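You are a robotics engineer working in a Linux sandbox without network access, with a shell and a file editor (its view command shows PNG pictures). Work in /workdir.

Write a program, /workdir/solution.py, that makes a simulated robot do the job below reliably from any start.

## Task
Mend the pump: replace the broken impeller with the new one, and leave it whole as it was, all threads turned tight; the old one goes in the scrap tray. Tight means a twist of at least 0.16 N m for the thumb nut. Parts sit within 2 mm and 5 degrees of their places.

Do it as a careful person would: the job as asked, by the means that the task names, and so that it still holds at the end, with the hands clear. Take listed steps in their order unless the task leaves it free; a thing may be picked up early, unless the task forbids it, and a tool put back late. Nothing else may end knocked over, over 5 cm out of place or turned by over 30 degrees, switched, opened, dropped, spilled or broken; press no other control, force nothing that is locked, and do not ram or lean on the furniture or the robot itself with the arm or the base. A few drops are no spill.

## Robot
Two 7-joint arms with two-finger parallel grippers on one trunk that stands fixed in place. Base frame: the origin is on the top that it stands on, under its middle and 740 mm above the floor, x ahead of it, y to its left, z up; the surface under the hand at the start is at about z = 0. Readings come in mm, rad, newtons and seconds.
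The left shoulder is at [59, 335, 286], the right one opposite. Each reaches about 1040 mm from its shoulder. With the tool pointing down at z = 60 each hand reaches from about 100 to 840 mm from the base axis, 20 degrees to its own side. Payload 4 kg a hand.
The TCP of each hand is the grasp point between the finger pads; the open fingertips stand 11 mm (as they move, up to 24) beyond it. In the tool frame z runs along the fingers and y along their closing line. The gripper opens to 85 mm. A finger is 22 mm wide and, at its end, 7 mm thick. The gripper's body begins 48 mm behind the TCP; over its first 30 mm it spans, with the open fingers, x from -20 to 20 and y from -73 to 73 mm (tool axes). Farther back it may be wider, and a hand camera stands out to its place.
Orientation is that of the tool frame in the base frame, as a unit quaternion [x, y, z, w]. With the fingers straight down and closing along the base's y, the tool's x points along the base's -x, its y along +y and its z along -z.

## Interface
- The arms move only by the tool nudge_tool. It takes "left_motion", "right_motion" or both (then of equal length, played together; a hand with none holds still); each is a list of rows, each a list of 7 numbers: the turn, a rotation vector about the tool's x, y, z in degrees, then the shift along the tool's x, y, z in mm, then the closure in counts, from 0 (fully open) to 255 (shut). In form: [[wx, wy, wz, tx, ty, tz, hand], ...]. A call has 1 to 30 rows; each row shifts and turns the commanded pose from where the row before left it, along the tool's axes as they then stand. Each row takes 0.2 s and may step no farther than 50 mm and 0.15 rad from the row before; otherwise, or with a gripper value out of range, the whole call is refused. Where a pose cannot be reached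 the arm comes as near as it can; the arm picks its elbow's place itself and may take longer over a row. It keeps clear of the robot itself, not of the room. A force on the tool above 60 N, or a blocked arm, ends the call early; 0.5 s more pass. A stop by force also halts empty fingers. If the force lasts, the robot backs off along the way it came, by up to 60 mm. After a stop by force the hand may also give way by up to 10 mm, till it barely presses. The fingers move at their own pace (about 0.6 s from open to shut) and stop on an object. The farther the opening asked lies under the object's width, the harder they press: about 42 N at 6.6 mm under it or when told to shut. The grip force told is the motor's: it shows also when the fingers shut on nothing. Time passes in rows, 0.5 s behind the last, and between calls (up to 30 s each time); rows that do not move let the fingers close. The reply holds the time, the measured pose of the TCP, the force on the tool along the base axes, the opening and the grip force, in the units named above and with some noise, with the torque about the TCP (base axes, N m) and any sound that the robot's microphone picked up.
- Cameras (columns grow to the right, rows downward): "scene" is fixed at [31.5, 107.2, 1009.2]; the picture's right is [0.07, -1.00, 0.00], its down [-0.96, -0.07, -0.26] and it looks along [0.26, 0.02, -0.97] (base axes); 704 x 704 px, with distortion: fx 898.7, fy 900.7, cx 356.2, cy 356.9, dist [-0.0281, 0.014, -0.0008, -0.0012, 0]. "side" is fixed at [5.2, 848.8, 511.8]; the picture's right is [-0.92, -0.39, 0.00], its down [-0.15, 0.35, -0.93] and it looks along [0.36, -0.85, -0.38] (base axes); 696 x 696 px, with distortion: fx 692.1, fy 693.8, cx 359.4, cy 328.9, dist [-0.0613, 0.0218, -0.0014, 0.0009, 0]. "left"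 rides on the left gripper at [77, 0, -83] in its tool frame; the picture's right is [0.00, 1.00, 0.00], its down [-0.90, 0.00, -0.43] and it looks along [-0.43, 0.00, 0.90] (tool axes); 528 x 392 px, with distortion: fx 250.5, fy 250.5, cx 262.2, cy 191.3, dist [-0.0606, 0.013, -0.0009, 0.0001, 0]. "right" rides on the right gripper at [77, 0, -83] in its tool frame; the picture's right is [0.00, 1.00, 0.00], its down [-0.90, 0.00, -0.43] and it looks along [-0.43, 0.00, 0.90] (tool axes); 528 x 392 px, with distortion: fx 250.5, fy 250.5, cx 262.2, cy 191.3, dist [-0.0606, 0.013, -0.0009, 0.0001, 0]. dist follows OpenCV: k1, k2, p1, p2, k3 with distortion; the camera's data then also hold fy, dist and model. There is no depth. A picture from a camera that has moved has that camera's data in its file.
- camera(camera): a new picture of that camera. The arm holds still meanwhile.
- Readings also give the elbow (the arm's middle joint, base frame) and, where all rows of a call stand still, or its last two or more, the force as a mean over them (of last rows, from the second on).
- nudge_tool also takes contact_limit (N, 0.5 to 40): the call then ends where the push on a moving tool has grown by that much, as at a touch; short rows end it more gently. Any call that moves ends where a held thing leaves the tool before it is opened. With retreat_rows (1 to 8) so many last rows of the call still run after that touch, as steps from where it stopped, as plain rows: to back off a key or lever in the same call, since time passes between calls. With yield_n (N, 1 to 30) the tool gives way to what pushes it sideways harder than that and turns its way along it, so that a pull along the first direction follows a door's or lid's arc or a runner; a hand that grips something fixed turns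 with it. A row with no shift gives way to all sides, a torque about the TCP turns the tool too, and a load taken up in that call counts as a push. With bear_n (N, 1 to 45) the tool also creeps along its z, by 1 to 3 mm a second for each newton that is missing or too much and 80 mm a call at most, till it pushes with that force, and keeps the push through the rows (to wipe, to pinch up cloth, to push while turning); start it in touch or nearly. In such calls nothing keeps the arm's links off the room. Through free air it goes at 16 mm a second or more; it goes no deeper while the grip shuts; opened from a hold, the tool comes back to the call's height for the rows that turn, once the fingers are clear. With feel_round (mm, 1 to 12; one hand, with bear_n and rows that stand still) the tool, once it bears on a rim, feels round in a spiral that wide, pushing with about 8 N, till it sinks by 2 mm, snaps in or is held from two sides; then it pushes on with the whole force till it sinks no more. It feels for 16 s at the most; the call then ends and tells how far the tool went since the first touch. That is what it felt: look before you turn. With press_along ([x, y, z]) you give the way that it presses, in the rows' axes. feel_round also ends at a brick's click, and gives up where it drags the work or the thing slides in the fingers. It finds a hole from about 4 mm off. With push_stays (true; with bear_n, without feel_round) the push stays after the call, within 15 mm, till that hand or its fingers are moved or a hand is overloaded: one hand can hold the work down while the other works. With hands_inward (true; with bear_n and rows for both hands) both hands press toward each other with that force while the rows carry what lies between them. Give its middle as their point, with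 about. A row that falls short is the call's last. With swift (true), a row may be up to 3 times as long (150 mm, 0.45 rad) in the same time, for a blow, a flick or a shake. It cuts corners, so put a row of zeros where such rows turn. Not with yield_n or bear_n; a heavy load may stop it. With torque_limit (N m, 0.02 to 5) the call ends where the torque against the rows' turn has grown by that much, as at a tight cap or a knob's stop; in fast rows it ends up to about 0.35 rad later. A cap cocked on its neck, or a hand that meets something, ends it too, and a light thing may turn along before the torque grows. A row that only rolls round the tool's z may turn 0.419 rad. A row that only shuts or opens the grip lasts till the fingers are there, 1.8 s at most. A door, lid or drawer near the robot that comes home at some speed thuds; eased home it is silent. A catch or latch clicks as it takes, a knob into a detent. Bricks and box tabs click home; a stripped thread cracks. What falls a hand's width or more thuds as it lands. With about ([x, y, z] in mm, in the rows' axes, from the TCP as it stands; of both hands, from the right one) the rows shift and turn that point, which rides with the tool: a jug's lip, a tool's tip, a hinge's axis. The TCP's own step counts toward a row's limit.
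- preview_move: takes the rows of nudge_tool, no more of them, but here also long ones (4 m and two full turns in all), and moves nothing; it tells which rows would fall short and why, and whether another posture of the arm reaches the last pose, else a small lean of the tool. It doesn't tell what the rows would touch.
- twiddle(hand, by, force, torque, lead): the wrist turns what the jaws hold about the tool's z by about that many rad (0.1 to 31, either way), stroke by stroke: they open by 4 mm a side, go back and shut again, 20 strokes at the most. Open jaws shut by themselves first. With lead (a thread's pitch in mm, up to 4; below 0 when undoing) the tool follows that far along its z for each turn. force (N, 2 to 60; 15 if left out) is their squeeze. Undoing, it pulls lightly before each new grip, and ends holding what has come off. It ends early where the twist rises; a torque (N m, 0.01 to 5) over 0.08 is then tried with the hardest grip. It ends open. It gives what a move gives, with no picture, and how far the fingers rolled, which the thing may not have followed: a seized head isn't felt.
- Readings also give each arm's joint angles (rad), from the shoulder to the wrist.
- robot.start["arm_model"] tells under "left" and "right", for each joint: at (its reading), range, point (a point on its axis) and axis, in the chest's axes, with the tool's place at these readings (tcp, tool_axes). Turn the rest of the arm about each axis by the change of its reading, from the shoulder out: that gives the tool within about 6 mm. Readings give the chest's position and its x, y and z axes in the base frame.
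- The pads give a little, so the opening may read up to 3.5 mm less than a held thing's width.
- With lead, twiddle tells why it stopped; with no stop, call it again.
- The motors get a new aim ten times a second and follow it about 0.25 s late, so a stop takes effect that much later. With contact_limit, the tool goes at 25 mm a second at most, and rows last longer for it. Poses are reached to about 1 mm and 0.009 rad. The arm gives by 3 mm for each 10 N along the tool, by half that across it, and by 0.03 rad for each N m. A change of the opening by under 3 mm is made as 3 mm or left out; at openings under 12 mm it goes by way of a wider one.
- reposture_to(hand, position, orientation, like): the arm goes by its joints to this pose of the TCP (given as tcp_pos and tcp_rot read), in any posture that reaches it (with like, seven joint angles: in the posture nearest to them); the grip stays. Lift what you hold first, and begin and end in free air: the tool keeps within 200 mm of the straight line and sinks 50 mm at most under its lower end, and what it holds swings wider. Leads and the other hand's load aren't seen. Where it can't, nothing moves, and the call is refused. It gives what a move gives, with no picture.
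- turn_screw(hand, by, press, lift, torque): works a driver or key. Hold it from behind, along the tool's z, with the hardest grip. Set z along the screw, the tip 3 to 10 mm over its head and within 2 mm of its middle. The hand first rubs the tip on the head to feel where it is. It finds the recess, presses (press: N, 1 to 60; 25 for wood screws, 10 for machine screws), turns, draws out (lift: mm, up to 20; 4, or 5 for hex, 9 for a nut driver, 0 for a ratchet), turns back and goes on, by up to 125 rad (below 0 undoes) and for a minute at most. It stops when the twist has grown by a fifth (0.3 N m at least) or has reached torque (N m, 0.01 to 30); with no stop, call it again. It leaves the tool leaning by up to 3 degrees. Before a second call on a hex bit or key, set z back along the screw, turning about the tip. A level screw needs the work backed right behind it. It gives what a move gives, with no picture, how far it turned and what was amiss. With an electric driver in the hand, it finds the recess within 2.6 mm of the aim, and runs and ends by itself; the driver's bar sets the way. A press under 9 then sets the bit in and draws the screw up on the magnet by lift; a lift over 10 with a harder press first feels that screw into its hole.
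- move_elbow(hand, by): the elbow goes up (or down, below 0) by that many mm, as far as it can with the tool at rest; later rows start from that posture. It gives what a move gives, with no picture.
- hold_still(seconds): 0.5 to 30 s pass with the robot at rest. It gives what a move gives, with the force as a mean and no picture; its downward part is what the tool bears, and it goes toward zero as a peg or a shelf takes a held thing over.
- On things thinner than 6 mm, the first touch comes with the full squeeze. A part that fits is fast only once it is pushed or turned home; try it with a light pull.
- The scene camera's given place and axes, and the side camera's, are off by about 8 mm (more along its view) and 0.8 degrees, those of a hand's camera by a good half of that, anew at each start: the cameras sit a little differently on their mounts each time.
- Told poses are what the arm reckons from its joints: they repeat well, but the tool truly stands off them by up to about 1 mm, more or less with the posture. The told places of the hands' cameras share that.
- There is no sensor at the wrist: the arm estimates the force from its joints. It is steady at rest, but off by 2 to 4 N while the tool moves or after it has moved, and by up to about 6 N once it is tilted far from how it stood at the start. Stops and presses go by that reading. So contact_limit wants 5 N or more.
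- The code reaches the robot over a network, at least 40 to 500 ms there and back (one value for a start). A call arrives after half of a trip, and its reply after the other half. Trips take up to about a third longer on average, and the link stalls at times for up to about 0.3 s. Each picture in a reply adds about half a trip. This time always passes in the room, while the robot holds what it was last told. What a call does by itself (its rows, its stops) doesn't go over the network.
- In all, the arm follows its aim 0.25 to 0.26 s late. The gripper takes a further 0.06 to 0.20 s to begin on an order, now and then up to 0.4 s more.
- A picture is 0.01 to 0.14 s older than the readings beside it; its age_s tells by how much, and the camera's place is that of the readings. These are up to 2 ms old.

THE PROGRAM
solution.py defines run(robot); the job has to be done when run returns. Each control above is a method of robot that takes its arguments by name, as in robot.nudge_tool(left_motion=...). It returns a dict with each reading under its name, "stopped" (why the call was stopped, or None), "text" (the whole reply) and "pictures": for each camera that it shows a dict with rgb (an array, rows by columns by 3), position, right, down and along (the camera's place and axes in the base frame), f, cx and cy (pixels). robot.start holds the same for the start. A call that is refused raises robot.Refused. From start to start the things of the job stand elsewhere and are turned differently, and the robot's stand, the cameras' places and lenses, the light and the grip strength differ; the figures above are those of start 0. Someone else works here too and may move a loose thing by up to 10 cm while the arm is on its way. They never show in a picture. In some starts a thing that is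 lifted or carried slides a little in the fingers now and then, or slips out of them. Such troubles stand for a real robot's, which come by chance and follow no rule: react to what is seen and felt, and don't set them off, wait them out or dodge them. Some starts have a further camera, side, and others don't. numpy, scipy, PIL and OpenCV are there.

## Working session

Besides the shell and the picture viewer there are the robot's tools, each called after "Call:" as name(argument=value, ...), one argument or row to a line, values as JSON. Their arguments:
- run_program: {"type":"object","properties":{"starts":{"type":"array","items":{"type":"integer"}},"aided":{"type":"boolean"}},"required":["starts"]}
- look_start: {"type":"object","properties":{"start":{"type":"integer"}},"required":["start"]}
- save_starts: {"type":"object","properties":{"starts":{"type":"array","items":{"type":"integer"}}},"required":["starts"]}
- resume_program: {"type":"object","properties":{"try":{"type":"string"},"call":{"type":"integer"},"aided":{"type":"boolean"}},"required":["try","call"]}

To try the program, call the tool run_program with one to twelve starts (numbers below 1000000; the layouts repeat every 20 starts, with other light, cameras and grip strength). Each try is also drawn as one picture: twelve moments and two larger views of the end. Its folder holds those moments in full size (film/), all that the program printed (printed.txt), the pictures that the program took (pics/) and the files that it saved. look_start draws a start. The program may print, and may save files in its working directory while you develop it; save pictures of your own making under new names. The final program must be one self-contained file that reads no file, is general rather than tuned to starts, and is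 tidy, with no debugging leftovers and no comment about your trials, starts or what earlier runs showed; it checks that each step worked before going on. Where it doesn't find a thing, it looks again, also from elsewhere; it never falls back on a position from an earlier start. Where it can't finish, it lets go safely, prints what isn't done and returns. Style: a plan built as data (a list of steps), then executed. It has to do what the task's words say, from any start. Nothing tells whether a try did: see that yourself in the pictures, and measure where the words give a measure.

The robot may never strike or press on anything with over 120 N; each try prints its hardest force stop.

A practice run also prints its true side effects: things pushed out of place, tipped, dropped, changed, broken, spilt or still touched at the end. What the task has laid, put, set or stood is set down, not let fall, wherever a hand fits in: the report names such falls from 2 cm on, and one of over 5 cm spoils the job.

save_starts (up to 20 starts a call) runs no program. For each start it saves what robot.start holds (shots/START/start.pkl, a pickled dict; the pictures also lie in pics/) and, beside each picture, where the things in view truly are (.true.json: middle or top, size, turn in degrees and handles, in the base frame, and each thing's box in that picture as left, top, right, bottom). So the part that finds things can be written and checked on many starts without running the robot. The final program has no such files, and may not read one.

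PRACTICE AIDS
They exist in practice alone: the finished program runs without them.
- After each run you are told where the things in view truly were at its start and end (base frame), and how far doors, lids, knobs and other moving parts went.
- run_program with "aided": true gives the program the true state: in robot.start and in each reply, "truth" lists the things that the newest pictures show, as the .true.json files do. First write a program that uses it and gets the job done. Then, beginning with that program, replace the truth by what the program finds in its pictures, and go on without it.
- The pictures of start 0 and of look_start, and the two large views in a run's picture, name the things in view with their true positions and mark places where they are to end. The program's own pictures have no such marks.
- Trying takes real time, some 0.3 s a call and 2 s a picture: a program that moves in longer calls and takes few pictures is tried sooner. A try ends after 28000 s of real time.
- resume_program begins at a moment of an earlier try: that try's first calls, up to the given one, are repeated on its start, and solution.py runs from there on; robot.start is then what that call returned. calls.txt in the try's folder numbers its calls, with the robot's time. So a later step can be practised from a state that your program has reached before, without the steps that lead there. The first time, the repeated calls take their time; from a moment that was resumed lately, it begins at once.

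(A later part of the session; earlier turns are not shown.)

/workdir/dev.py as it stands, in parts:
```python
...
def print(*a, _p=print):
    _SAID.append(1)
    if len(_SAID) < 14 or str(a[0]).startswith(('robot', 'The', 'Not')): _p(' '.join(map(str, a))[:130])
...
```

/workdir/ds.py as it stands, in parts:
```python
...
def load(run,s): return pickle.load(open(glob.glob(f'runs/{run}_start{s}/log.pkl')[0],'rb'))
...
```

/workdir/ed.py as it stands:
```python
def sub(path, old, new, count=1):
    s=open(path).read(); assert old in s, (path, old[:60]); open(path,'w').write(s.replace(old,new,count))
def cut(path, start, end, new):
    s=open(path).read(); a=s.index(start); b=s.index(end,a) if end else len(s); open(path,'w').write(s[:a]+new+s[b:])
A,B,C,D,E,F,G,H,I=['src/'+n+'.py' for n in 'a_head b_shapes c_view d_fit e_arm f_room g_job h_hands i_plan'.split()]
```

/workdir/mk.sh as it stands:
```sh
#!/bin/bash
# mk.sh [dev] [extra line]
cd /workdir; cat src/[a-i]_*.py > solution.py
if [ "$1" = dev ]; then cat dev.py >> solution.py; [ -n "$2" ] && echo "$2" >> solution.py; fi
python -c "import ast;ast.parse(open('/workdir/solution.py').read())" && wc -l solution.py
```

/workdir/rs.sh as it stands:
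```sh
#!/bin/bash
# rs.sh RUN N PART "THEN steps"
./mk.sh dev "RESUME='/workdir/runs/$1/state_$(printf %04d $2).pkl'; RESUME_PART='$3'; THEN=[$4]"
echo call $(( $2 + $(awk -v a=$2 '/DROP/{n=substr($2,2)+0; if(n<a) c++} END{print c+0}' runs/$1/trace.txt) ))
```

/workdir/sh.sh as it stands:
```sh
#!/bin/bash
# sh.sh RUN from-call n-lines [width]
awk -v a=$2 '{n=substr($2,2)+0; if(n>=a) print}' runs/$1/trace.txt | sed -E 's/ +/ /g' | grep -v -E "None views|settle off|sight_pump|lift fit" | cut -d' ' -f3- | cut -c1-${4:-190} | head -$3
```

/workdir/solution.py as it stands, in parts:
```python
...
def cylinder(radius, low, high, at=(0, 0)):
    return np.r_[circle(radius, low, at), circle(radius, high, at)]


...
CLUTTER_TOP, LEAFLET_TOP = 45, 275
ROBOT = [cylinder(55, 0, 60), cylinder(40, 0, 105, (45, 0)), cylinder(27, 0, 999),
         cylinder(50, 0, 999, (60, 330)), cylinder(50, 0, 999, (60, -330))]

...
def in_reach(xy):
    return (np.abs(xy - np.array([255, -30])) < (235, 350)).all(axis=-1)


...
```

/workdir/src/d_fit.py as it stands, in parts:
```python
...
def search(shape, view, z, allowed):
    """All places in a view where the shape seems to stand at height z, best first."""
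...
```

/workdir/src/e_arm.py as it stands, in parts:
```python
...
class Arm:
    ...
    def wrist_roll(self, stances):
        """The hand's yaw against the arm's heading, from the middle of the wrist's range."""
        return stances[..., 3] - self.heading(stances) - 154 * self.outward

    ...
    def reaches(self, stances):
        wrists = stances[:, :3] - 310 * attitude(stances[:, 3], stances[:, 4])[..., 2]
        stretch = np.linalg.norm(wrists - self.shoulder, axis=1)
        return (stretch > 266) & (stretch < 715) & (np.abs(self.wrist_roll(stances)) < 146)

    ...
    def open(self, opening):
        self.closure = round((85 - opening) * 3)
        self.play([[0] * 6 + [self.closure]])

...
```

```bash
cd /workdir; ./sh.sh 053_start223 0 12 200; ./rs.sh 051_start226 970 'thumb nut 1' "'screw on thumb nut 1'"
```

```text
#0 == recover
#4 SWING right by free_hands
#10 ANYWAY clamp ring place=[ 273. -107.1 111.4] s=0.76 n=566 at=[ 273.1 -107.3 109.6] tilt=0 yaw=36 low=110.9 TRUE [([272.0, -96.0, 117.0], 0)]
#11 == take off the clamp ring
#13 above_seat clamp ring -0.3 s=0.73 err=[-0.3 0.3] dyaw=0 z=109 tilt=0
#25 take_hold clamp ring s=0.50 n=121 at=[ 272. -107.4 109. ] yaw=-83.9 d=[-0.8 -0.1 0. ] err=[-0.2 0.2] dyaw=0 z=109 tilt=0
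#25 HOLD clamp ring hold=[ 0.1 -0.1 27. ] w=40.3 ff=32.3 stance=[ 272.1 -107.6 136. -98.8 -0.2] q=[ 0.8 0.3 -0.1 2.2 0. 0.7 0.6]
#27 lifted=False
#27 housing_lifted s=0.11 n=15
#29 check_hold z=63.9 hold=[ 0.1 -0.1 27. ] s=0.94 err=[-0.4 -0.4] dyaw=0 z=64 tilt=0
#32 lower short=5.2 off=[0.2 0.4] F=[0.2 0.7 1.2]
#33 check_hold z=0.2 hold=[ 0.1 -0.1 27. ] s=0.99 err=[-0.5 0.2] dyaw=0 z=0 tilt=0
1770 solution.py
call 976
```

Call:
resume_program(
  try="051_start226",
  call=976,
  aided=true,
)

```text
start 226: the program ran to its end; ended at 2442 s after 67 calls; force stops 0; side effects: dp nut0 is still touched; picture: runs/054_start226/film.png
truly, at the start (base frame, mm): pump motor middle [171.0, -6.0, 61.0], turned -120.0 degrees; new impeller middle [312.0, -222.0, 8.0], turned 69.0 degrees; pump housing middle [162.0, -20.0, 97.0], turned -120.0 degrees; clamp ring middle [176.0, 4.0, 116.0], turned -120.0 degrees; lock cap middle [171.0, -6.0, 94.0], turned -120.0 degrees; thumb nut middle [196.0, -50.0, 123.0], turned -120.0 degrees; thumb nut middle [196.0, 38.0, 123.0], turned -120.0 degrees; thumb nut middle [120.0, -6.0, 123.0], turned -120.0 degrees; broken impeller middle [171.0, -6.0, 79.0], turned -120.0 degrees; scrap tray top [351.0, 55.0, 4.0], turned 81.0 degrees; pump leaflet middle [589.0, 140.0, 133.0], turned -90.0 degrees; prize wheel leaflet middle [675.0, -187.0, 133.0], turned 0.0 degrees; crown middle [415.0, 190.0, 9.0], turned -90.0 degrees; small tier middle [310.0, 195.0, 12.0], turned -90.0 degrees; large tier middle [400.0, 310.0, 13.0], turned -90.0 degrees; scrap tray middle [351.0, 55.0, 11.0], turned 81.0 degrees
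truly, at the end (base frame, mm): pump motor middle [172.0, -4.0, 61.0], turned -120.0 degrees; new impeller middle [171.0, -4.0, 79.0], turned 119.0 degrees; pump housing middle [164.0, -17.0, 97.0], turned -120.0 degrees; clamp ring middle [177.0, 7.0, 117.0], turned -120.0 degrees; lock cap middle [172.0, -4.0, 94.0], turned -106.0 degrees; thumb nut middle [220.0, 129.0, 114.0], turned -134.0 degrees; thumb nut middle [198.0, 40.0, 124.0], turned 154.0 degrees; thumb nut middle [121.0, -4.0, 124.0], turned 122.0 degrees; broken impeller middle [353.0, 57.0, 12.0], turned -122.0 degrees; scrap tray top [351.0, 55.0, 4.0], turned 81.0 degrees; switch knob middle [220.0, 215.0, 9.0], turned -20.0 degrees; small tier middle [310.0, 195.0, 12.0], turned -90.0 degrees; scrap tray middle [351.0, 55.0, 11.0], turned 81.0 degrees; medium tier middle [253.0, 320.0, 13.0], turned -90.0 degrees; crown middle [415.0, 190.0, 9.0], turned -90.0 degrees; large tier middle [400.0, 310.0, 13.0], turned -90.0 degrees
2425 Could not recover: the arm falls short
2429 Could not put things right: the arm falls short
2433 Could not put things right: the arm falls short
2437 Could not put things right: the arm falls short
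2441 Could not free the hands: the arm falls short
2442 Could not let go: the arm falls short
Not done: recover; screw on thumb nut 1
robot 2442 s, real 83 s, cpu 9, calls 67, pictures 13
```

```bash
cd /workdir; ./sh.sh 054_start226 0 22 170; ./rs.sh 051_start229 437 'broken impeller' "'put the broken impeller in the scrap tray'"
```

```text
#0 == recover
#3 SWING right by free_hands
#9 ANYWAY thumb nut place=[300.5 -39.3 14.7] s=0.00 n=0 at=[288.4 -42. 14.7] tilt=90 yaw=45 low=3.1 TRUE [([361.0, -169.0, 11.0], 64), ([198.0, 40.0, 124.0], 0), ([121.0,
#13 vote 0.189 [ 360. -165. 14.] views=2
#19 ANYWAY thumb nut place=[ 360. -165. 14.] s=0.92 n=174 at=[ 362.8 -158.6 5.9] tilt=66 yaw=-115 low=-1.2 TRUE [([361.0, -169.0, 11.0], 64), ([198.0, 40.0, 124.0], 0), (
#29 take_hold thumb nut s=0.56 n=42 at=[ 362.2 -158.8 5.9] yaw=-114.7 d=[-0.7 -0.3 -0. ] err=[2.2 9.2] dyaw=73 z=-7 tilt=65
#29 HOLD thumb nut 1 hold=[12.9 -0.4 20.9] w=23.2 ff=37.5 stance=[ 359.2 -171.2 26.8 -105.2 0.4] q=[ 0.6 0.6 0.2 2.2 -0.3 0.4 1.1]
#34 lower short=3.5 off=[0. 0.3] F=[-4.5 -1.5 2.8]
#39 SWING right by free_hands
#45 ANYWAY thumb nut place=[304.1 -22.5 11.4] s=0.89 n=170 at=[300.4 -8.8 6. ] tilt=65 yaw=-99 low=-0.7 TRUE [([303.0, -19.0, 11.0], 64), ([198.0, 40.0, 124.0], 0), ([121
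#55 take_hold thumb nut s=0.94 n=67 at=[299.9 -8.5 6.1] yaw=-98.7 d=[-0.5 0.3 0. ] err=[-3.1 10.5] dyaw=59 z=-7 tilt=64
#55 HOLD thumb nut 1 hold=[ 9.1 0. 31.8] w=23.2 ff=37.7 stance=[305.6 -31.5 29.2 -75.7 -29.6] q=[-0. 0.8 -0.7 2.3 -0.1 0. 1.4]
#58 !nudge_tool ['right hand out of reach, approached as far as the arm can: row 23 (row 23: the arm would meet the other arm; short by 3.0 mm and 0.0 rad)'] None rolled=
#58 ** TROUBLE the arm falls short [move < travel < free_hands < stand_up < recover]
#58 == put things right
#60 !nudge_tool ['right hand out of reach, approached as far as the arm can: row 8 (row 8: the arm would meet the other arm; short by 6.0 mm and 0.0 rad)'] None rolled=No
#60 ** TROUBLE the arm falls short [move < travel < free_hands < recover]
#60 == put things right
#62 !nudge_tool ['right hand out of reach, approached as far as the arm can: row 8 (row 8: the arm would meet the other arm; short by 5.0 mm and 0.0 rad)'] None rolled=No
#62 ** TROUBLE the arm falls short [move < travel < free_hands < recover]
#62 == put things right
#64 !nudge_tool ['right hand out of reach, approached as far as the arm can: row 8 (row 8: the arm would meet the other arm; short by 4.0 mm and 0.0 rad)'] None rolled=No
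1770 solution.py
call 441
```

```bash
cd /workdir; grep -E "out of reach" runs/054_start226/trace.txt | sed -E 's/.*rolled=None//' | head -3; ls runs/054_start226/film; tail -1 solution.py; diff -rq src /tmp/src_051
```

```text
 p=[214.7 139.  132.7] w=23.2 q=[ 1.3  1.  -0.4  1.1  0.6  1.7  0.4]
 p=[213.8 140.  135. ] w=23.2 q=[ 1.3  1.  -0.3  1.1  0.6  1.7  0.4]
 p=[214.4 139.6 135.2] w=23.2 q=[ 1.3  1.  -0.3  1.1  0.6  1.7  0.4]
00_0s.png
01_54s.png
02_121s.png
03_210s.png
04_336s.png
05_526s.png
06_820s.png
07_1009s.png
08_1246s.png
09_1537s.png
10_1995s.png
11_2442s.png
RESUME='/workdir/runs/051_start229/state_0437.pkl'; RESUME_PART='broken impeller'; THEN=['put the broken impeller in the scrap tray']
Files src/d_fit.py and /tmp/src_051/d_fit.py differ
Files src/e_arm.py and /tmp/src_051/e_arm.py differ
Files src/g_job.py and /tmp/src_051/g_job.py differ
Files src/h_hands.py and /tmp/src_051/h_hands.py differ
Files src/i_plan.py and /tmp/src_051/i_plan.py differ
```

View /workdir/runs/054_start226/film.png

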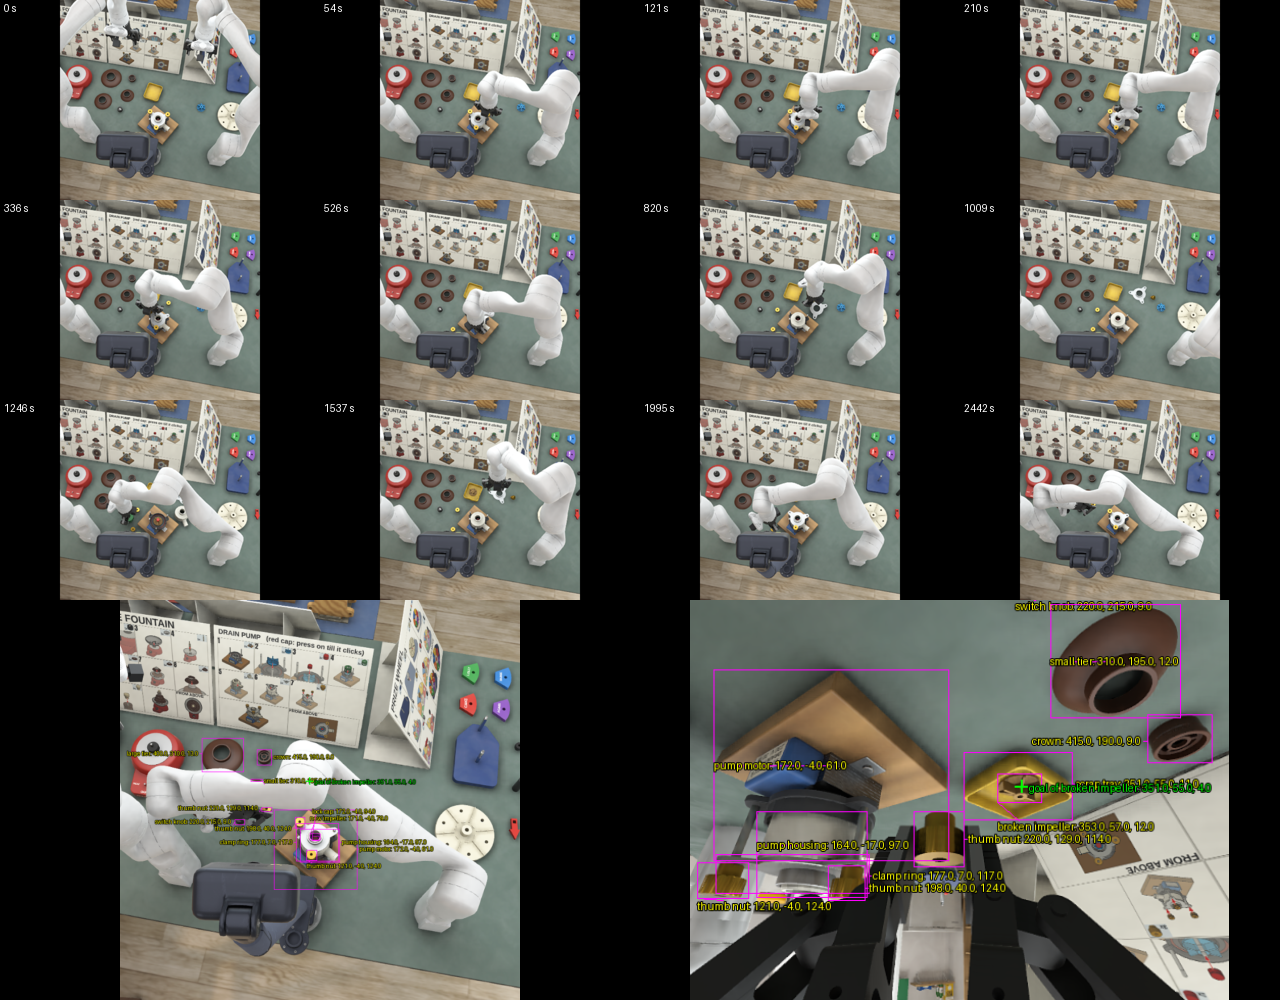

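```bash
cd /workdir; python - <<'E'
import pickle,numpy as np,glob,re
from scipy.spatial.transform import Rotation as R
np.set_printoptions(precision=0,suppress=True)
s=pickle.load(open(sorted(glob.glob('shots/*/start.pkl'))[0],'rb'))
m=s['arm_model']['right']; c=np.array(s['chest position'])
def fk(q):
    P=np.array(m['point']+[m['tcp']],float); A=np.array(m['axis'],float); T=np.array(m['tool_axes'],float)
    for i in range(7):
        r=R.from_rotvec(A[i]*(q[i]-m['at'][i])).as_matrix(); P[i+1:]=(P[i+1:]-P[i])@r.T+P[i]; A[i+1:]=A[i+1:]@r.T
    return P+c
for f in glob.glob('runs/*/trace.txt'):
    for l in open(f):
        if 'other arm' in l and 'right hand' in l:
            q=np.array(re.search(r'q=\[(.*?)\]',l)[1].split(),float); P=fk(q); print(f[5:17],'wrist',P[5],'tcp',P[7],'d',round(np.hypot(*(P[5,:2]-(59,335))))); break
best=[]
for f in glob.glob('runs/0[345]*/meta.pkl'):
    for x in pickle.load(open(f,'rb')):
        w=x['pos']-310*x['axes'][:,2]
        if x['pos'][1]<300 and x['pos'][2]<330: best.append((round(np.hypot(*(w[:2]-(59,335)))),f[5:17],w.round().tolist(),x['who']))
for b in sorted(best)[:60:6]: print(b)
E
```

```text
054_start226 wrist [118. 288. 377.] tcp [207. 129. 127.] d 76
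033_start116 wrist [278.  72. 454.] tcp [252.  47. 147.] d 342
(139, '038_start164', [120.0, 210.0, 415.0], 'set_down')
(169, '038_start166', [150.0, 192.0, 451.0], 'set_down')
(177, '051_start231', [167.0, 194.0, 374.0], 'set_down')
(190, '036_start116', [138.0, 162.0, 445.0], 'reach_for')
(192, '035_start116', [140.0, 160.0, 534.0], 'look_down')
(192, '051_start221', [111.0, 151.0, 535.0], 'check_scrap')
(193, '038_start161', [108.0, 148.0, 439.0], 'scrap')
(194, '034_start116', [139.0, 159.0, 445.0], 'reach_for')
(194, '048_start217', [182.0, 184.0, 409.0], 'set_down')
(195, '038_start161', [111.0, 147.0, 406.0], 'set_down')
```

```bash
cd /workdir; python - <<'E'
from ed import *
sub(E,'''        return (stretch > 266) & (stretch < 715) & (np.abs(self.wrist_roll(stances)) < 146)''','''        from_other_arm = np.linalg.norm(wrists[:, :2] - self.shoulder[:2] * (1, -1), axis=1)
        return (stretch > 266) & (stretch < 715) & (from_other_arm > 150) & (np.abs(self.wrist_roll(stances)) < 146)''')
E
awk 'length>120' src/*.py; ./rs.sh 051_start226 970 'thumb nut 1' "'screw on thumb nut 1'"
```

```text
1771 solution.py
call 976
```

Call:
resume_program(
  try="051_start226",
  call=976,
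  aided=true,
)

```text
start 226: the program ran to its end; ended at 2682 s after 145 calls; force stops 0; side effects: none; picture: runs/055_start226/film.png
truly, at the start (base frame, mm): pump motor middle [171.0, -6.0, 61.0], turned -120.0 degrees; new impeller middle [312.0, -222.0, 8.0], turned 69.0 degrees; pump housing middle [162.0, -20.0, 97.0], turned -120.0 degrees; clamp ring middle [176.0, 4.0, 116.0], turned -120.0 degrees; lock cap middle [171.0, -6.0, 94.0], turned -120.0 degrees; thumb nut middle [196.0, -50.0, 123.0], turned -120.0 degrees; thumb nut middle [196.0, 38.0, 123.0], turned -120.0 degrees; thumb nut middle [120.0, -6.0, 123.0], turned -120.0 degrees; broken impeller middle [171.0, -6.0, 79.0], turned -120.0 degrees; scrap tray top [351.0, 55.0, 4.0], turned 81.0 degrees; pump leaflet middle [589.0, 140.0, 133.0], turned -90.0 degrees; prize wheel leaflet middle [675.0, -187.0, 133.0], turned 0.0 degrees; crown middle [415.0, 190.0, 9.0], turned -90.0 degrees; small tier middle [310.0, 195.0, 12.0], turned -90.0 degrees; large tier middle [400.0, 310.0, 13.0], turned -90.0 degrees; scrap tray middle [351.0, 55.0, 11.0], turned 81.0 degrees
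truly, at the end (base frame, mm): pump motor middle [172.0, -4.0, 61.0], turned -120.0 degrees; new impeller middle [172.0, -4.0, 79.0], turned 119.0 degrees; pump housing middle [164.0, -17.0, 97.0], turned -120.0 degrees; clamp ring middle [178.0, 7.0, 117.0], turned -120.0 degrees; lock cap middle [172.0, -4.0, 94.0], turned -105.0 degrees; thumb nut middle [197.0, -48.0, 124.0], turned 11.0 degrees; thumb nut middle [198.0, 40.0, 124.0], turned 154.0 degrees; thumb nut middle [121.0, -4.0, 124.0], turned 122.0 degrees; broken impeller middle [353.0, 57.0, 12.0], turned -122.0 degrees; scrap tray top [351.0, 55.0, 4.0], turned 81.0 degrees; scrap tray middle [351.0, 55.0, 11.0], turned 81.0 degrees; switch knob middle [220.0, 215.0, 9.0], turned -20.0 degrees; small tier middle [310.0, 195.0, 12.0], turned -90.0 degrees; crown middle [415.0, 190.0, 9.0], turned -90.0 degrees; wheel disc middle [290.0, -395.0, 16.0], turned 14.0 degrees; medium tier middle [253.0, 320.0, 13.0], turned -90.0 degrees
The pump is mended.
robot 2682 s, real 243 s, cpu 16, calls 145, pictures 27
```

```bash
cd /workdir; ./sh.sh 055_start226 50 16 170; ./rs.sh 051_start229 437 'broken impeller' "'put the broken impeller in the scrap tray'"
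```

```text
#59 take_hold thumb nut s=0.86 n=61 at=[301.1 -19.3 5.9] yaw=-90.9 d=[ 0.3 -0. 0. ] err=[-2.9 10.7] dyaw=70 z=-7 tilt=64
#59 HOLD thumb nut 1 hold=[ 8.3 -0.2 30.9] w=23.2 ff=37.9 stance=[306.3 -41.3 28.6 -77.5 -29.9] q=[-0. 0.9 -0.7 2.3 -0.1 0. 1.5]
#64 lower short=4.9 off=[-0.3 0.8] F=[-3.4 -2.5 3.9]
#68 !nudge_tool ['right hand out of reach, approached as far as the arm can: row 10 (row 10: the arm would meet the other arm; short by 23.0 mm and 0.0 rad)'] None rolled
#69 SWING right by free_hands
#75 ANYWAY thumb nut place=[119.7 120.8 14.6] s=0.90 n=194 at=[119.6 121.1 0.4] tilt=1 yaw=-1 low=0.3 TRUE [([120.0, 120.0, 11.0], 0), ([198.0, 40.0, 124.0], 0), ([121.0,
#75 == screw on thumb nut 1
#77 sight thumb nut s=0.85 n=58 at=[119.9 121.3 0. ] d=[0.3 0.2 0. ] err=[-0.1 1.3] dyaw=68 z=0 tilt=0
#80 sight thumb nut s=0.91 n=89 at=[119.9 121. 0. ] d=[-0. -0.2 0. ] err=[-0.1 1. ] dyaw=68 z=0 tilt=0
#87 take_hold thumb nut s=0.93 n=68 at=[119.4 121.1 0. ] yaw=-29.9 d=[-0.5 0. 0. ] err=[-0.6 1.1] dyaw=67 z=0 tilt=0
#87 HOLD thumb nut 1 hold=[ 0.6 0.2 28.7] w=23.6 ff=37.6 stance=[119.7 120.6 28.7 -45.1 0. ] q=[ 1.3 0.8 -0.3 1.8 0.3 0.6 0.6]
#90 check_hold z=151.9 hold=[ 0.6 0.2 28.7] s=0.83 err=[-0.2 0.1] dyaw=67 z=152 tilt=0
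#92 check_hold z=130.9 hold=[ 0.6 0.2 28.7] s=0.85 err=[-0. 0.5] dyaw=67 z=131 tilt=1
#98 lower short=4.4 off=[ 0.6 -0.3] F=[-1.6 -0.9 0.5]
#99 check_hold z=118.5 hold=[ 0.6 0.2 28.7] s=0.92 err=[0.1 0.6] dyaw=64 z=119 tilt=0
#145 above_seat thumb nut 1 0.2 s=0.90 err=[-0.1 1.3] dyaw=-131 z=113 tilt=0
1771 solution.py
call 441
```

Call:
resume_program(
  try="051_start229",
  call=441,
  aided=true,
)

```text
start 229: the program ran to its end; ended at 1155 s after 100 calls; force stops 0; side effects: none; picture: runs/056_start229/film.png
truly, at the start (base frame, mm): pump motor middle [245.0, 5.0, 61.0], turned -93.0 degrees; new impeller middle [281.0, -181.0, 8.0], turned -164.0 degrees; coin trap middle [245.0, 5.0, 86.0], turned -93.0 degrees; pump housing middle [244.0, -11.0, 97.0], turned -93.0 degrees; clamp ring middle [246.0, 17.0, 116.0], turned -93.0 degrees; lock cap middle [245.0, 5.0, 94.0], turned -93.0 degrees; thumb nut middle [287.0, -23.0, 123.0], turned -93.0 degrees; thumb nut middle [248.0, 56.0, 123.0], turned -93.0 degrees; thumb nut middle [199.0, -18.0, 123.0], turned -93.0 degrees; broken impeller middle [245.0, 5.0, 79.0], turned -93.0 degrees; scrap tray top [182.0, 157.0, 4.0], turned -96.0 degrees; pump leaflet middle [589.0, 190.0, 133.0], turned -90.0 degrees; crown middle [415.0, 240.0, 9.0], turned -90.0 degrees; small tier middle [310.0, 245.0, 12.0], turned -90.0 degrees; large tier middle [400.0, 360.0, 13.0], turned -90.0 degrees; switch knob middle [220.0, 265.0, 9.0], turned -20.0 degrees
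truly, at the end (base frame, mm): pump motor middle [245.0, 5.0, 61.0], turned -94.0 degrees; new impeller middle [281.0, -181.0, 8.0], turned -164.0 degrees; coin trap middle [120.0, 61.0, 20.0], turned -156.0 degrees; pump housing middle [369.0, -86.0, 31.0], turned -94.0 degrees; clamp ring middle [417.0, 140.0, 8.0], turned -123.0 degrees; lock cap middle [340.0, 171.0, 7.0], turned -94.0 degrees; thumb nut middle [381.0, 20.0, 11.0], turned 10.0 degrees; thumb nut middle [291.0, 130.0, 11.0], turned 18.0 degrees; thumb nut middle [371.0, 71.0, 11.0], turned 47.0 degrees; broken impeller middle [182.0, 157.0, 12.0], turned -107.0 degrees; scrap tray top [182.0, 157.0, 4.0], turned -96.0 degrees; scrap tray middle [182.0, 157.0, 11.0], turned -96.0 degrees; switch knob middle [220.0, 265.0, 9.0], turned -20.0 degrees; small tier middle [310.0, 245.0, 12.0], turned -90.0 degrees; medium tier middle [253.0, 370.0, 13.0], turned -90.0 degrees; crown middle [415.0, 240.0, 9.0], turned -90.0 degrees
The pump is mended.
robot 1155 s, real 112 s, cpu 17, calls 98, pictures 26
```

```bash
cd /workdir; ./sh.sh 056_start229 0 24 170; ./rs.sh 051_start227 252 'clamp ring' "'take off the clamp ring'"
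```

```text
#0 == recover
#4 SWING right by free_hands
#10 ANYWAY broken impeller place=[245.5 4.5 72.1] s=0.07 n=20 at=[246.2 3.9 84. ] tilt=45 yaw=90 low=68.0 TRUE [([190.0, 68.0, 32.0], 180)]
#16 ANYWAY broken impeller place=[245.2 4.2 72.1] s=0.08 n=21 at=[245.2 6.5 82.5] tilt=46 yaw=0 low=66.2 TRUE [([190.0, 68.0, 32.0], 180)]
#20 vote 0.208 [200. 65. 50.] views=2
#26 ANYWAY broken impeller place=[200. 65. 50.] s=0.53 n=152 at=[190.3 67.7 39.1] tilt=179 yaw=-172 low=23.2 TRUE [([190.0, 68.0, 32.0], 180)]
#32 ANYWAY broken impeller place=[190.3 67.7 38. ] s=0.51 n=159 at=[190.4 67.7 39.1] tilt=178 yaw=-82 low=23.1 TRUE [([190.0, 68.0, 32.0], 180)]
#39 take_hold broken impeller s=0.53 n=56 at=[189.9 67.6 39.1] yaw=-82.3 d=[-0.5 -0.2 0.1] err=[-0.1 -0.4] dyaw=46 z=24 tilt=179
#39 HOLD broken impeller hold=[-0.6 -0.1 15.6] w=45.2 ff=35.8 stance=[189.6 68.1 54.7 -52.5 -0.1] q=[ 1.1 0.6 -0.2 1.9 0.2 0.6 0.8]
#42 SWING right by hand_over
#43 check_hold z=394.6 hold=[-0.6 -0.1 15.6] s=0.85 err=[ 0.2 -0.6] dyaw=45 z=379 tilt=180
#50 HANDOVER right back: L [ 412. -104.5 409.6 260.3 90.4] w=30.3 q=[-2.6 -0.6 -2.7 1.9 -1.8 1.8 -0.8] F=[ 0.2 0.4 -0.3] R [ 396. -150.3 409.9 -99.4 -88.4] q=[-0.2 0.3 0.
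#55 SWING left by free_hands
#56 !nudge_tool ['left hand out of reach, approached as far as the arm can: row 2 (row 2: joint 3, 6 at its end (1 is at the shoulder); short by 4.0 mm and 0.0 rad)'] Non
#58 SWING left by travel
#61 lower short=7.9 off=[ 0. -0.6] F=[2.6 2.6 0.6]
#65 !nudge_tool ['left hand out of reach, approached as far as the arm can: row 9 (row 9: joint 6 at its end (1 is at the shoulder); short by 16.0 mm and 0.0 rad)'] None 
#66 SWING left by free_hands
#68 SWING right by free_hands
#74 ANYWAY broken impeller place=[ 389.9 -200.9 4. ] s=0.91 n=298 at=[ 388.3 -203.4 0.2] tilt=0 yaw=3 low=0.2 TRUE [([388.0, -203.0, 8.0], 0)]
#74 == put the broken impeller in the scrap tray
#78 sight broken impeller s=0.93 n=90 at=[ 388.4 -203.6 -0. ] d=[ 0. -0.2 -0. ] err=[ 0.4 -0.6] dyaw=2 z=0 tilt=0
#81 sight broken impeller s=0.78 n=99 at=[ 388.3 -203.5 -0. ] d=[-0. 0.1 0. ] err=[ 0.3 -0.5] dyaw=2 z=0 tilt=0
#85 take_hold broken impeller s=0.89 n=99 at=[ 388.9 -203.7 -0. ] yaw=-134.8 d=[ 0.6 -0.2 -0. ] err=[-0.1 -0.7] dyaw=2 z=0 tilt=0
1771 solution.py
call 253
```

Call:
resume_program(
  try="051_start227",
  call=253,
  aided=true,
)

```text
start 227: the program ran to its end; ended at 888 s after 106 calls; force stops 0; side effects: none; picture: runs/057_start227/film.png
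truly, at the start (base frame, mm): pump motor middle [187.0, -55.0, 61.0], turned -85.0 degrees; new impeller middle [264.0, -204.0, 8.0], turned 101.0 degrees; coin trap middle [187.0, -55.0, 86.0], turned -85.0 degrees; pump housing middle [189.0, -72.0, 97.0], turned -85.0 degrees; clamp ring middle [186.0, -44.0, 116.0], turned -85.0 degrees; lock cap middle [187.0, -55.0, 94.0], turned -85.0 degrees; thumb nut middle [234.0, -77.0, 123.0], turned -85.0 degrees; thumb nut middle [183.0, -5.0, 123.0], turned -85.0 degrees; thumb nut middle [146.0, -85.0, 123.0], turned -85.0 degrees; broken impeller middle [187.0, -55.0, 79.0], turned -85.0 degrees; scrap tray top [345.0, 28.0, 4.0], turned -90.0 degrees; pump leaflet middle [589.0, 140.0, 133.0], turned -90.0 degrees; crown middle [415.0, 190.0, 9.0], turned -90.0 degrees; scrap tray middle [345.0, 28.0, 11.0], turned -90.0 degrees; small tier middle [310.0, 195.0, 12.0], turned -90.0 degrees; large tier middle [400.0, 310.0, 13.0], turned -90.0 degrees
truly, at the end (base frame, mm): pump motor middle [187.0, -55.0, 61.0], turned -85.0 degrees; new impeller middle [264.0, -204.0, 8.0], turned 101.0 degrees; coin trap middle [187.0, -55.0, 86.0], turned -85.0 degrees; pump housing middle [189.0, -72.0, 97.0], turned -85.0 degrees; clamp ring middle [123.0, 142.0, 8.0], turned -53.0 degrees; lock cap middle [187.0, -55.0, 94.0], turned -85.0 degrees; thumb nut middle [180.0, 72.0, 11.0], turned 56.0 degrees; thumb nut middle [250.0, 82.0, 11.0], turned 46.0 degrees; thumb nut middle [330.0, -68.0, 11.0], turned 53.0 degrees; broken impeller middle [187.0, -55.0, 79.0], turned -85.0 degrees; scrap tray top [345.0, 28.0, 4.0], turned -90.0 degrees; switch knob middle [220.0, 215.0, 9.0], turned -20.0 degrees; small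 tier middle [310.0, 195.0, 12.0], turned -90.0 degrees; medium tier middle [253.0, 320.0, 13.0], turned -90.0 degrees; scrap tray middle [345.0, 28.0, 11.0], turned -90.0 degrees; crown middle [415.0, 190.0, 9.0], turned -90.0 degrees
The pump is mended.
robot 888 s, real 138 s, cpu 44, calls 106, pictures 37
```

```bash
cd /workdir; ./sh.sh 057_start227 0 200 150 | grep -E "ANYWAY|TROUBLE|HOLD|!|lower" | head -24
```

```text
#10 ANYWAY clamp ring place=[186.9 -56.6 111.4] s=0.20 n=158 at=[186.6 -57.7 104.2] tilt=2 yaw=58 low=104.0 TRUE [([186.0, 2.0, 87.0], 59)]
#16 ANYWAY clamp ring place=[187. -56.8 111.6] s=0.24 n=175 at=[187.2 -58.4 103.9] tilt=1 yaw=-1 low=104.2 TRUE [([186.0, 2.0, 87.0], 59)]
#26 ANYWAY clamp ring place=[ 115. -245. 122.] s=0.23 n=159 at=[ 123.6 -268.8 117.6] tilt=91 yaw=-92 low=62.4 TRUE [([186.0, 2.0, 87.0], 59)]
#34 ANYWAY clamp ring place=[ 95. -270. 86.] s=0.33 n=94 at=[ 83.3 -265.3 73.6] tilt=135 yaw=-129 low=32.0 TRUE [([186.0, 2.0, 87.0], 59)]
#42 ANYWAY clamp ring place=[ 240. -270. 128.] s=0.08 n=42 at=[ 236.4 -290.5 121.2] tilt=81 yaw=-109 low=82.4 TRUE [([186.0, 2.0, 87.0], 59)]
#50 ANYWAY clamp ring place=[ 95. -300. 74.] s=0.36 n=126 at=[ 110.6 -302. 72.3] tilt=92 yaw=-93 low=15.9 TRUE [([186.0, 2.0, 87.0], 59)]
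#58 ANYWAY clamp ring place=[180. -5. 92.] s=0.75 n=399 at=[183.6 -12.4 91.7] tilt=59 yaw=157 low=41.5 TRUE [([186.0, 2.0, 87.0], 59)]
#67 HOLD clamp ring hold=[-10.1 -0.6 30.6] w=40.5 ff=35.1 stance=[183. 7. 117. -88.8 20. ] q=[ 1.6 0.6 0.4 1.8 -0.1 1.1 0.5]
#72 lower short=3.1 off=[-0.1 0.2] F=[ 0.7 0.8 -2.1]
#83 ANYWAY clamp ring place=[140. 140.5 0.5] s=1.00 n=955 at=[141.2 140.7 0.8] tilt=0 yaw=68 low=1.9 TRUE [([134.0, 151.0, 8.0], 0)]
#95 HOLD clamp ring hold=[ 0. -0.7 26.4] w=40.5 ff=34.4 stance=[141.7 140.6 26.6 -67.2 0.3] q=[ 1.3 0.8 -0.2 1.7 0.2 0.7 0.4]
#101 lower short=5.1 off=[-0.3 0.7] F=[ 0.9 1.6 -0.4]
```

```bash
cd /workdir; python - <<'E'
from ed import *
sub(G,'''    return (np.abs(xy - np.array([255, -30])) < (235, 350)).all(axis=-1)
''','''    from_shoulders = np.linalg.norm(np.abs(xy) - SHOULDER, axis=-1)
    return (np.abs(xy - np.array([255, -30])) < (235, 350)).all(axis=-1) & (from_shoulders > 120)
''')
sub(F,'''ROBOT = [cylinder(55, 0, 60), cylinder(40, 0, 105, (45, 0)), cylinder(27, 0, 999),
         cylinder(50, 0, 999, (60, 330)), cylinder(50, 0, 999, (60, -330))]''','''SHOULDER = np.array([60, 330])
ROBOT = [cylinder(55, 0, 60), cylinder(40, 0, 105, (45, 0)), cylinder(27, 0, 999),
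         cylinder(50, 0, 999, SHOULDER), cylinder(50, 0, 999, SHOULDER * (1, -1))]''')
E
./mk.sh dev "INJECT = 5; _NATURAL = []; SHORT = True"; python -c "
import solution as s, numpy as np
print(s.in_reach(np.array([100,-300.])), s.in_reach(np.array([[300,-200.],[100,100]])))"
```

```text
1773 solution.py
False [ True  True]
```

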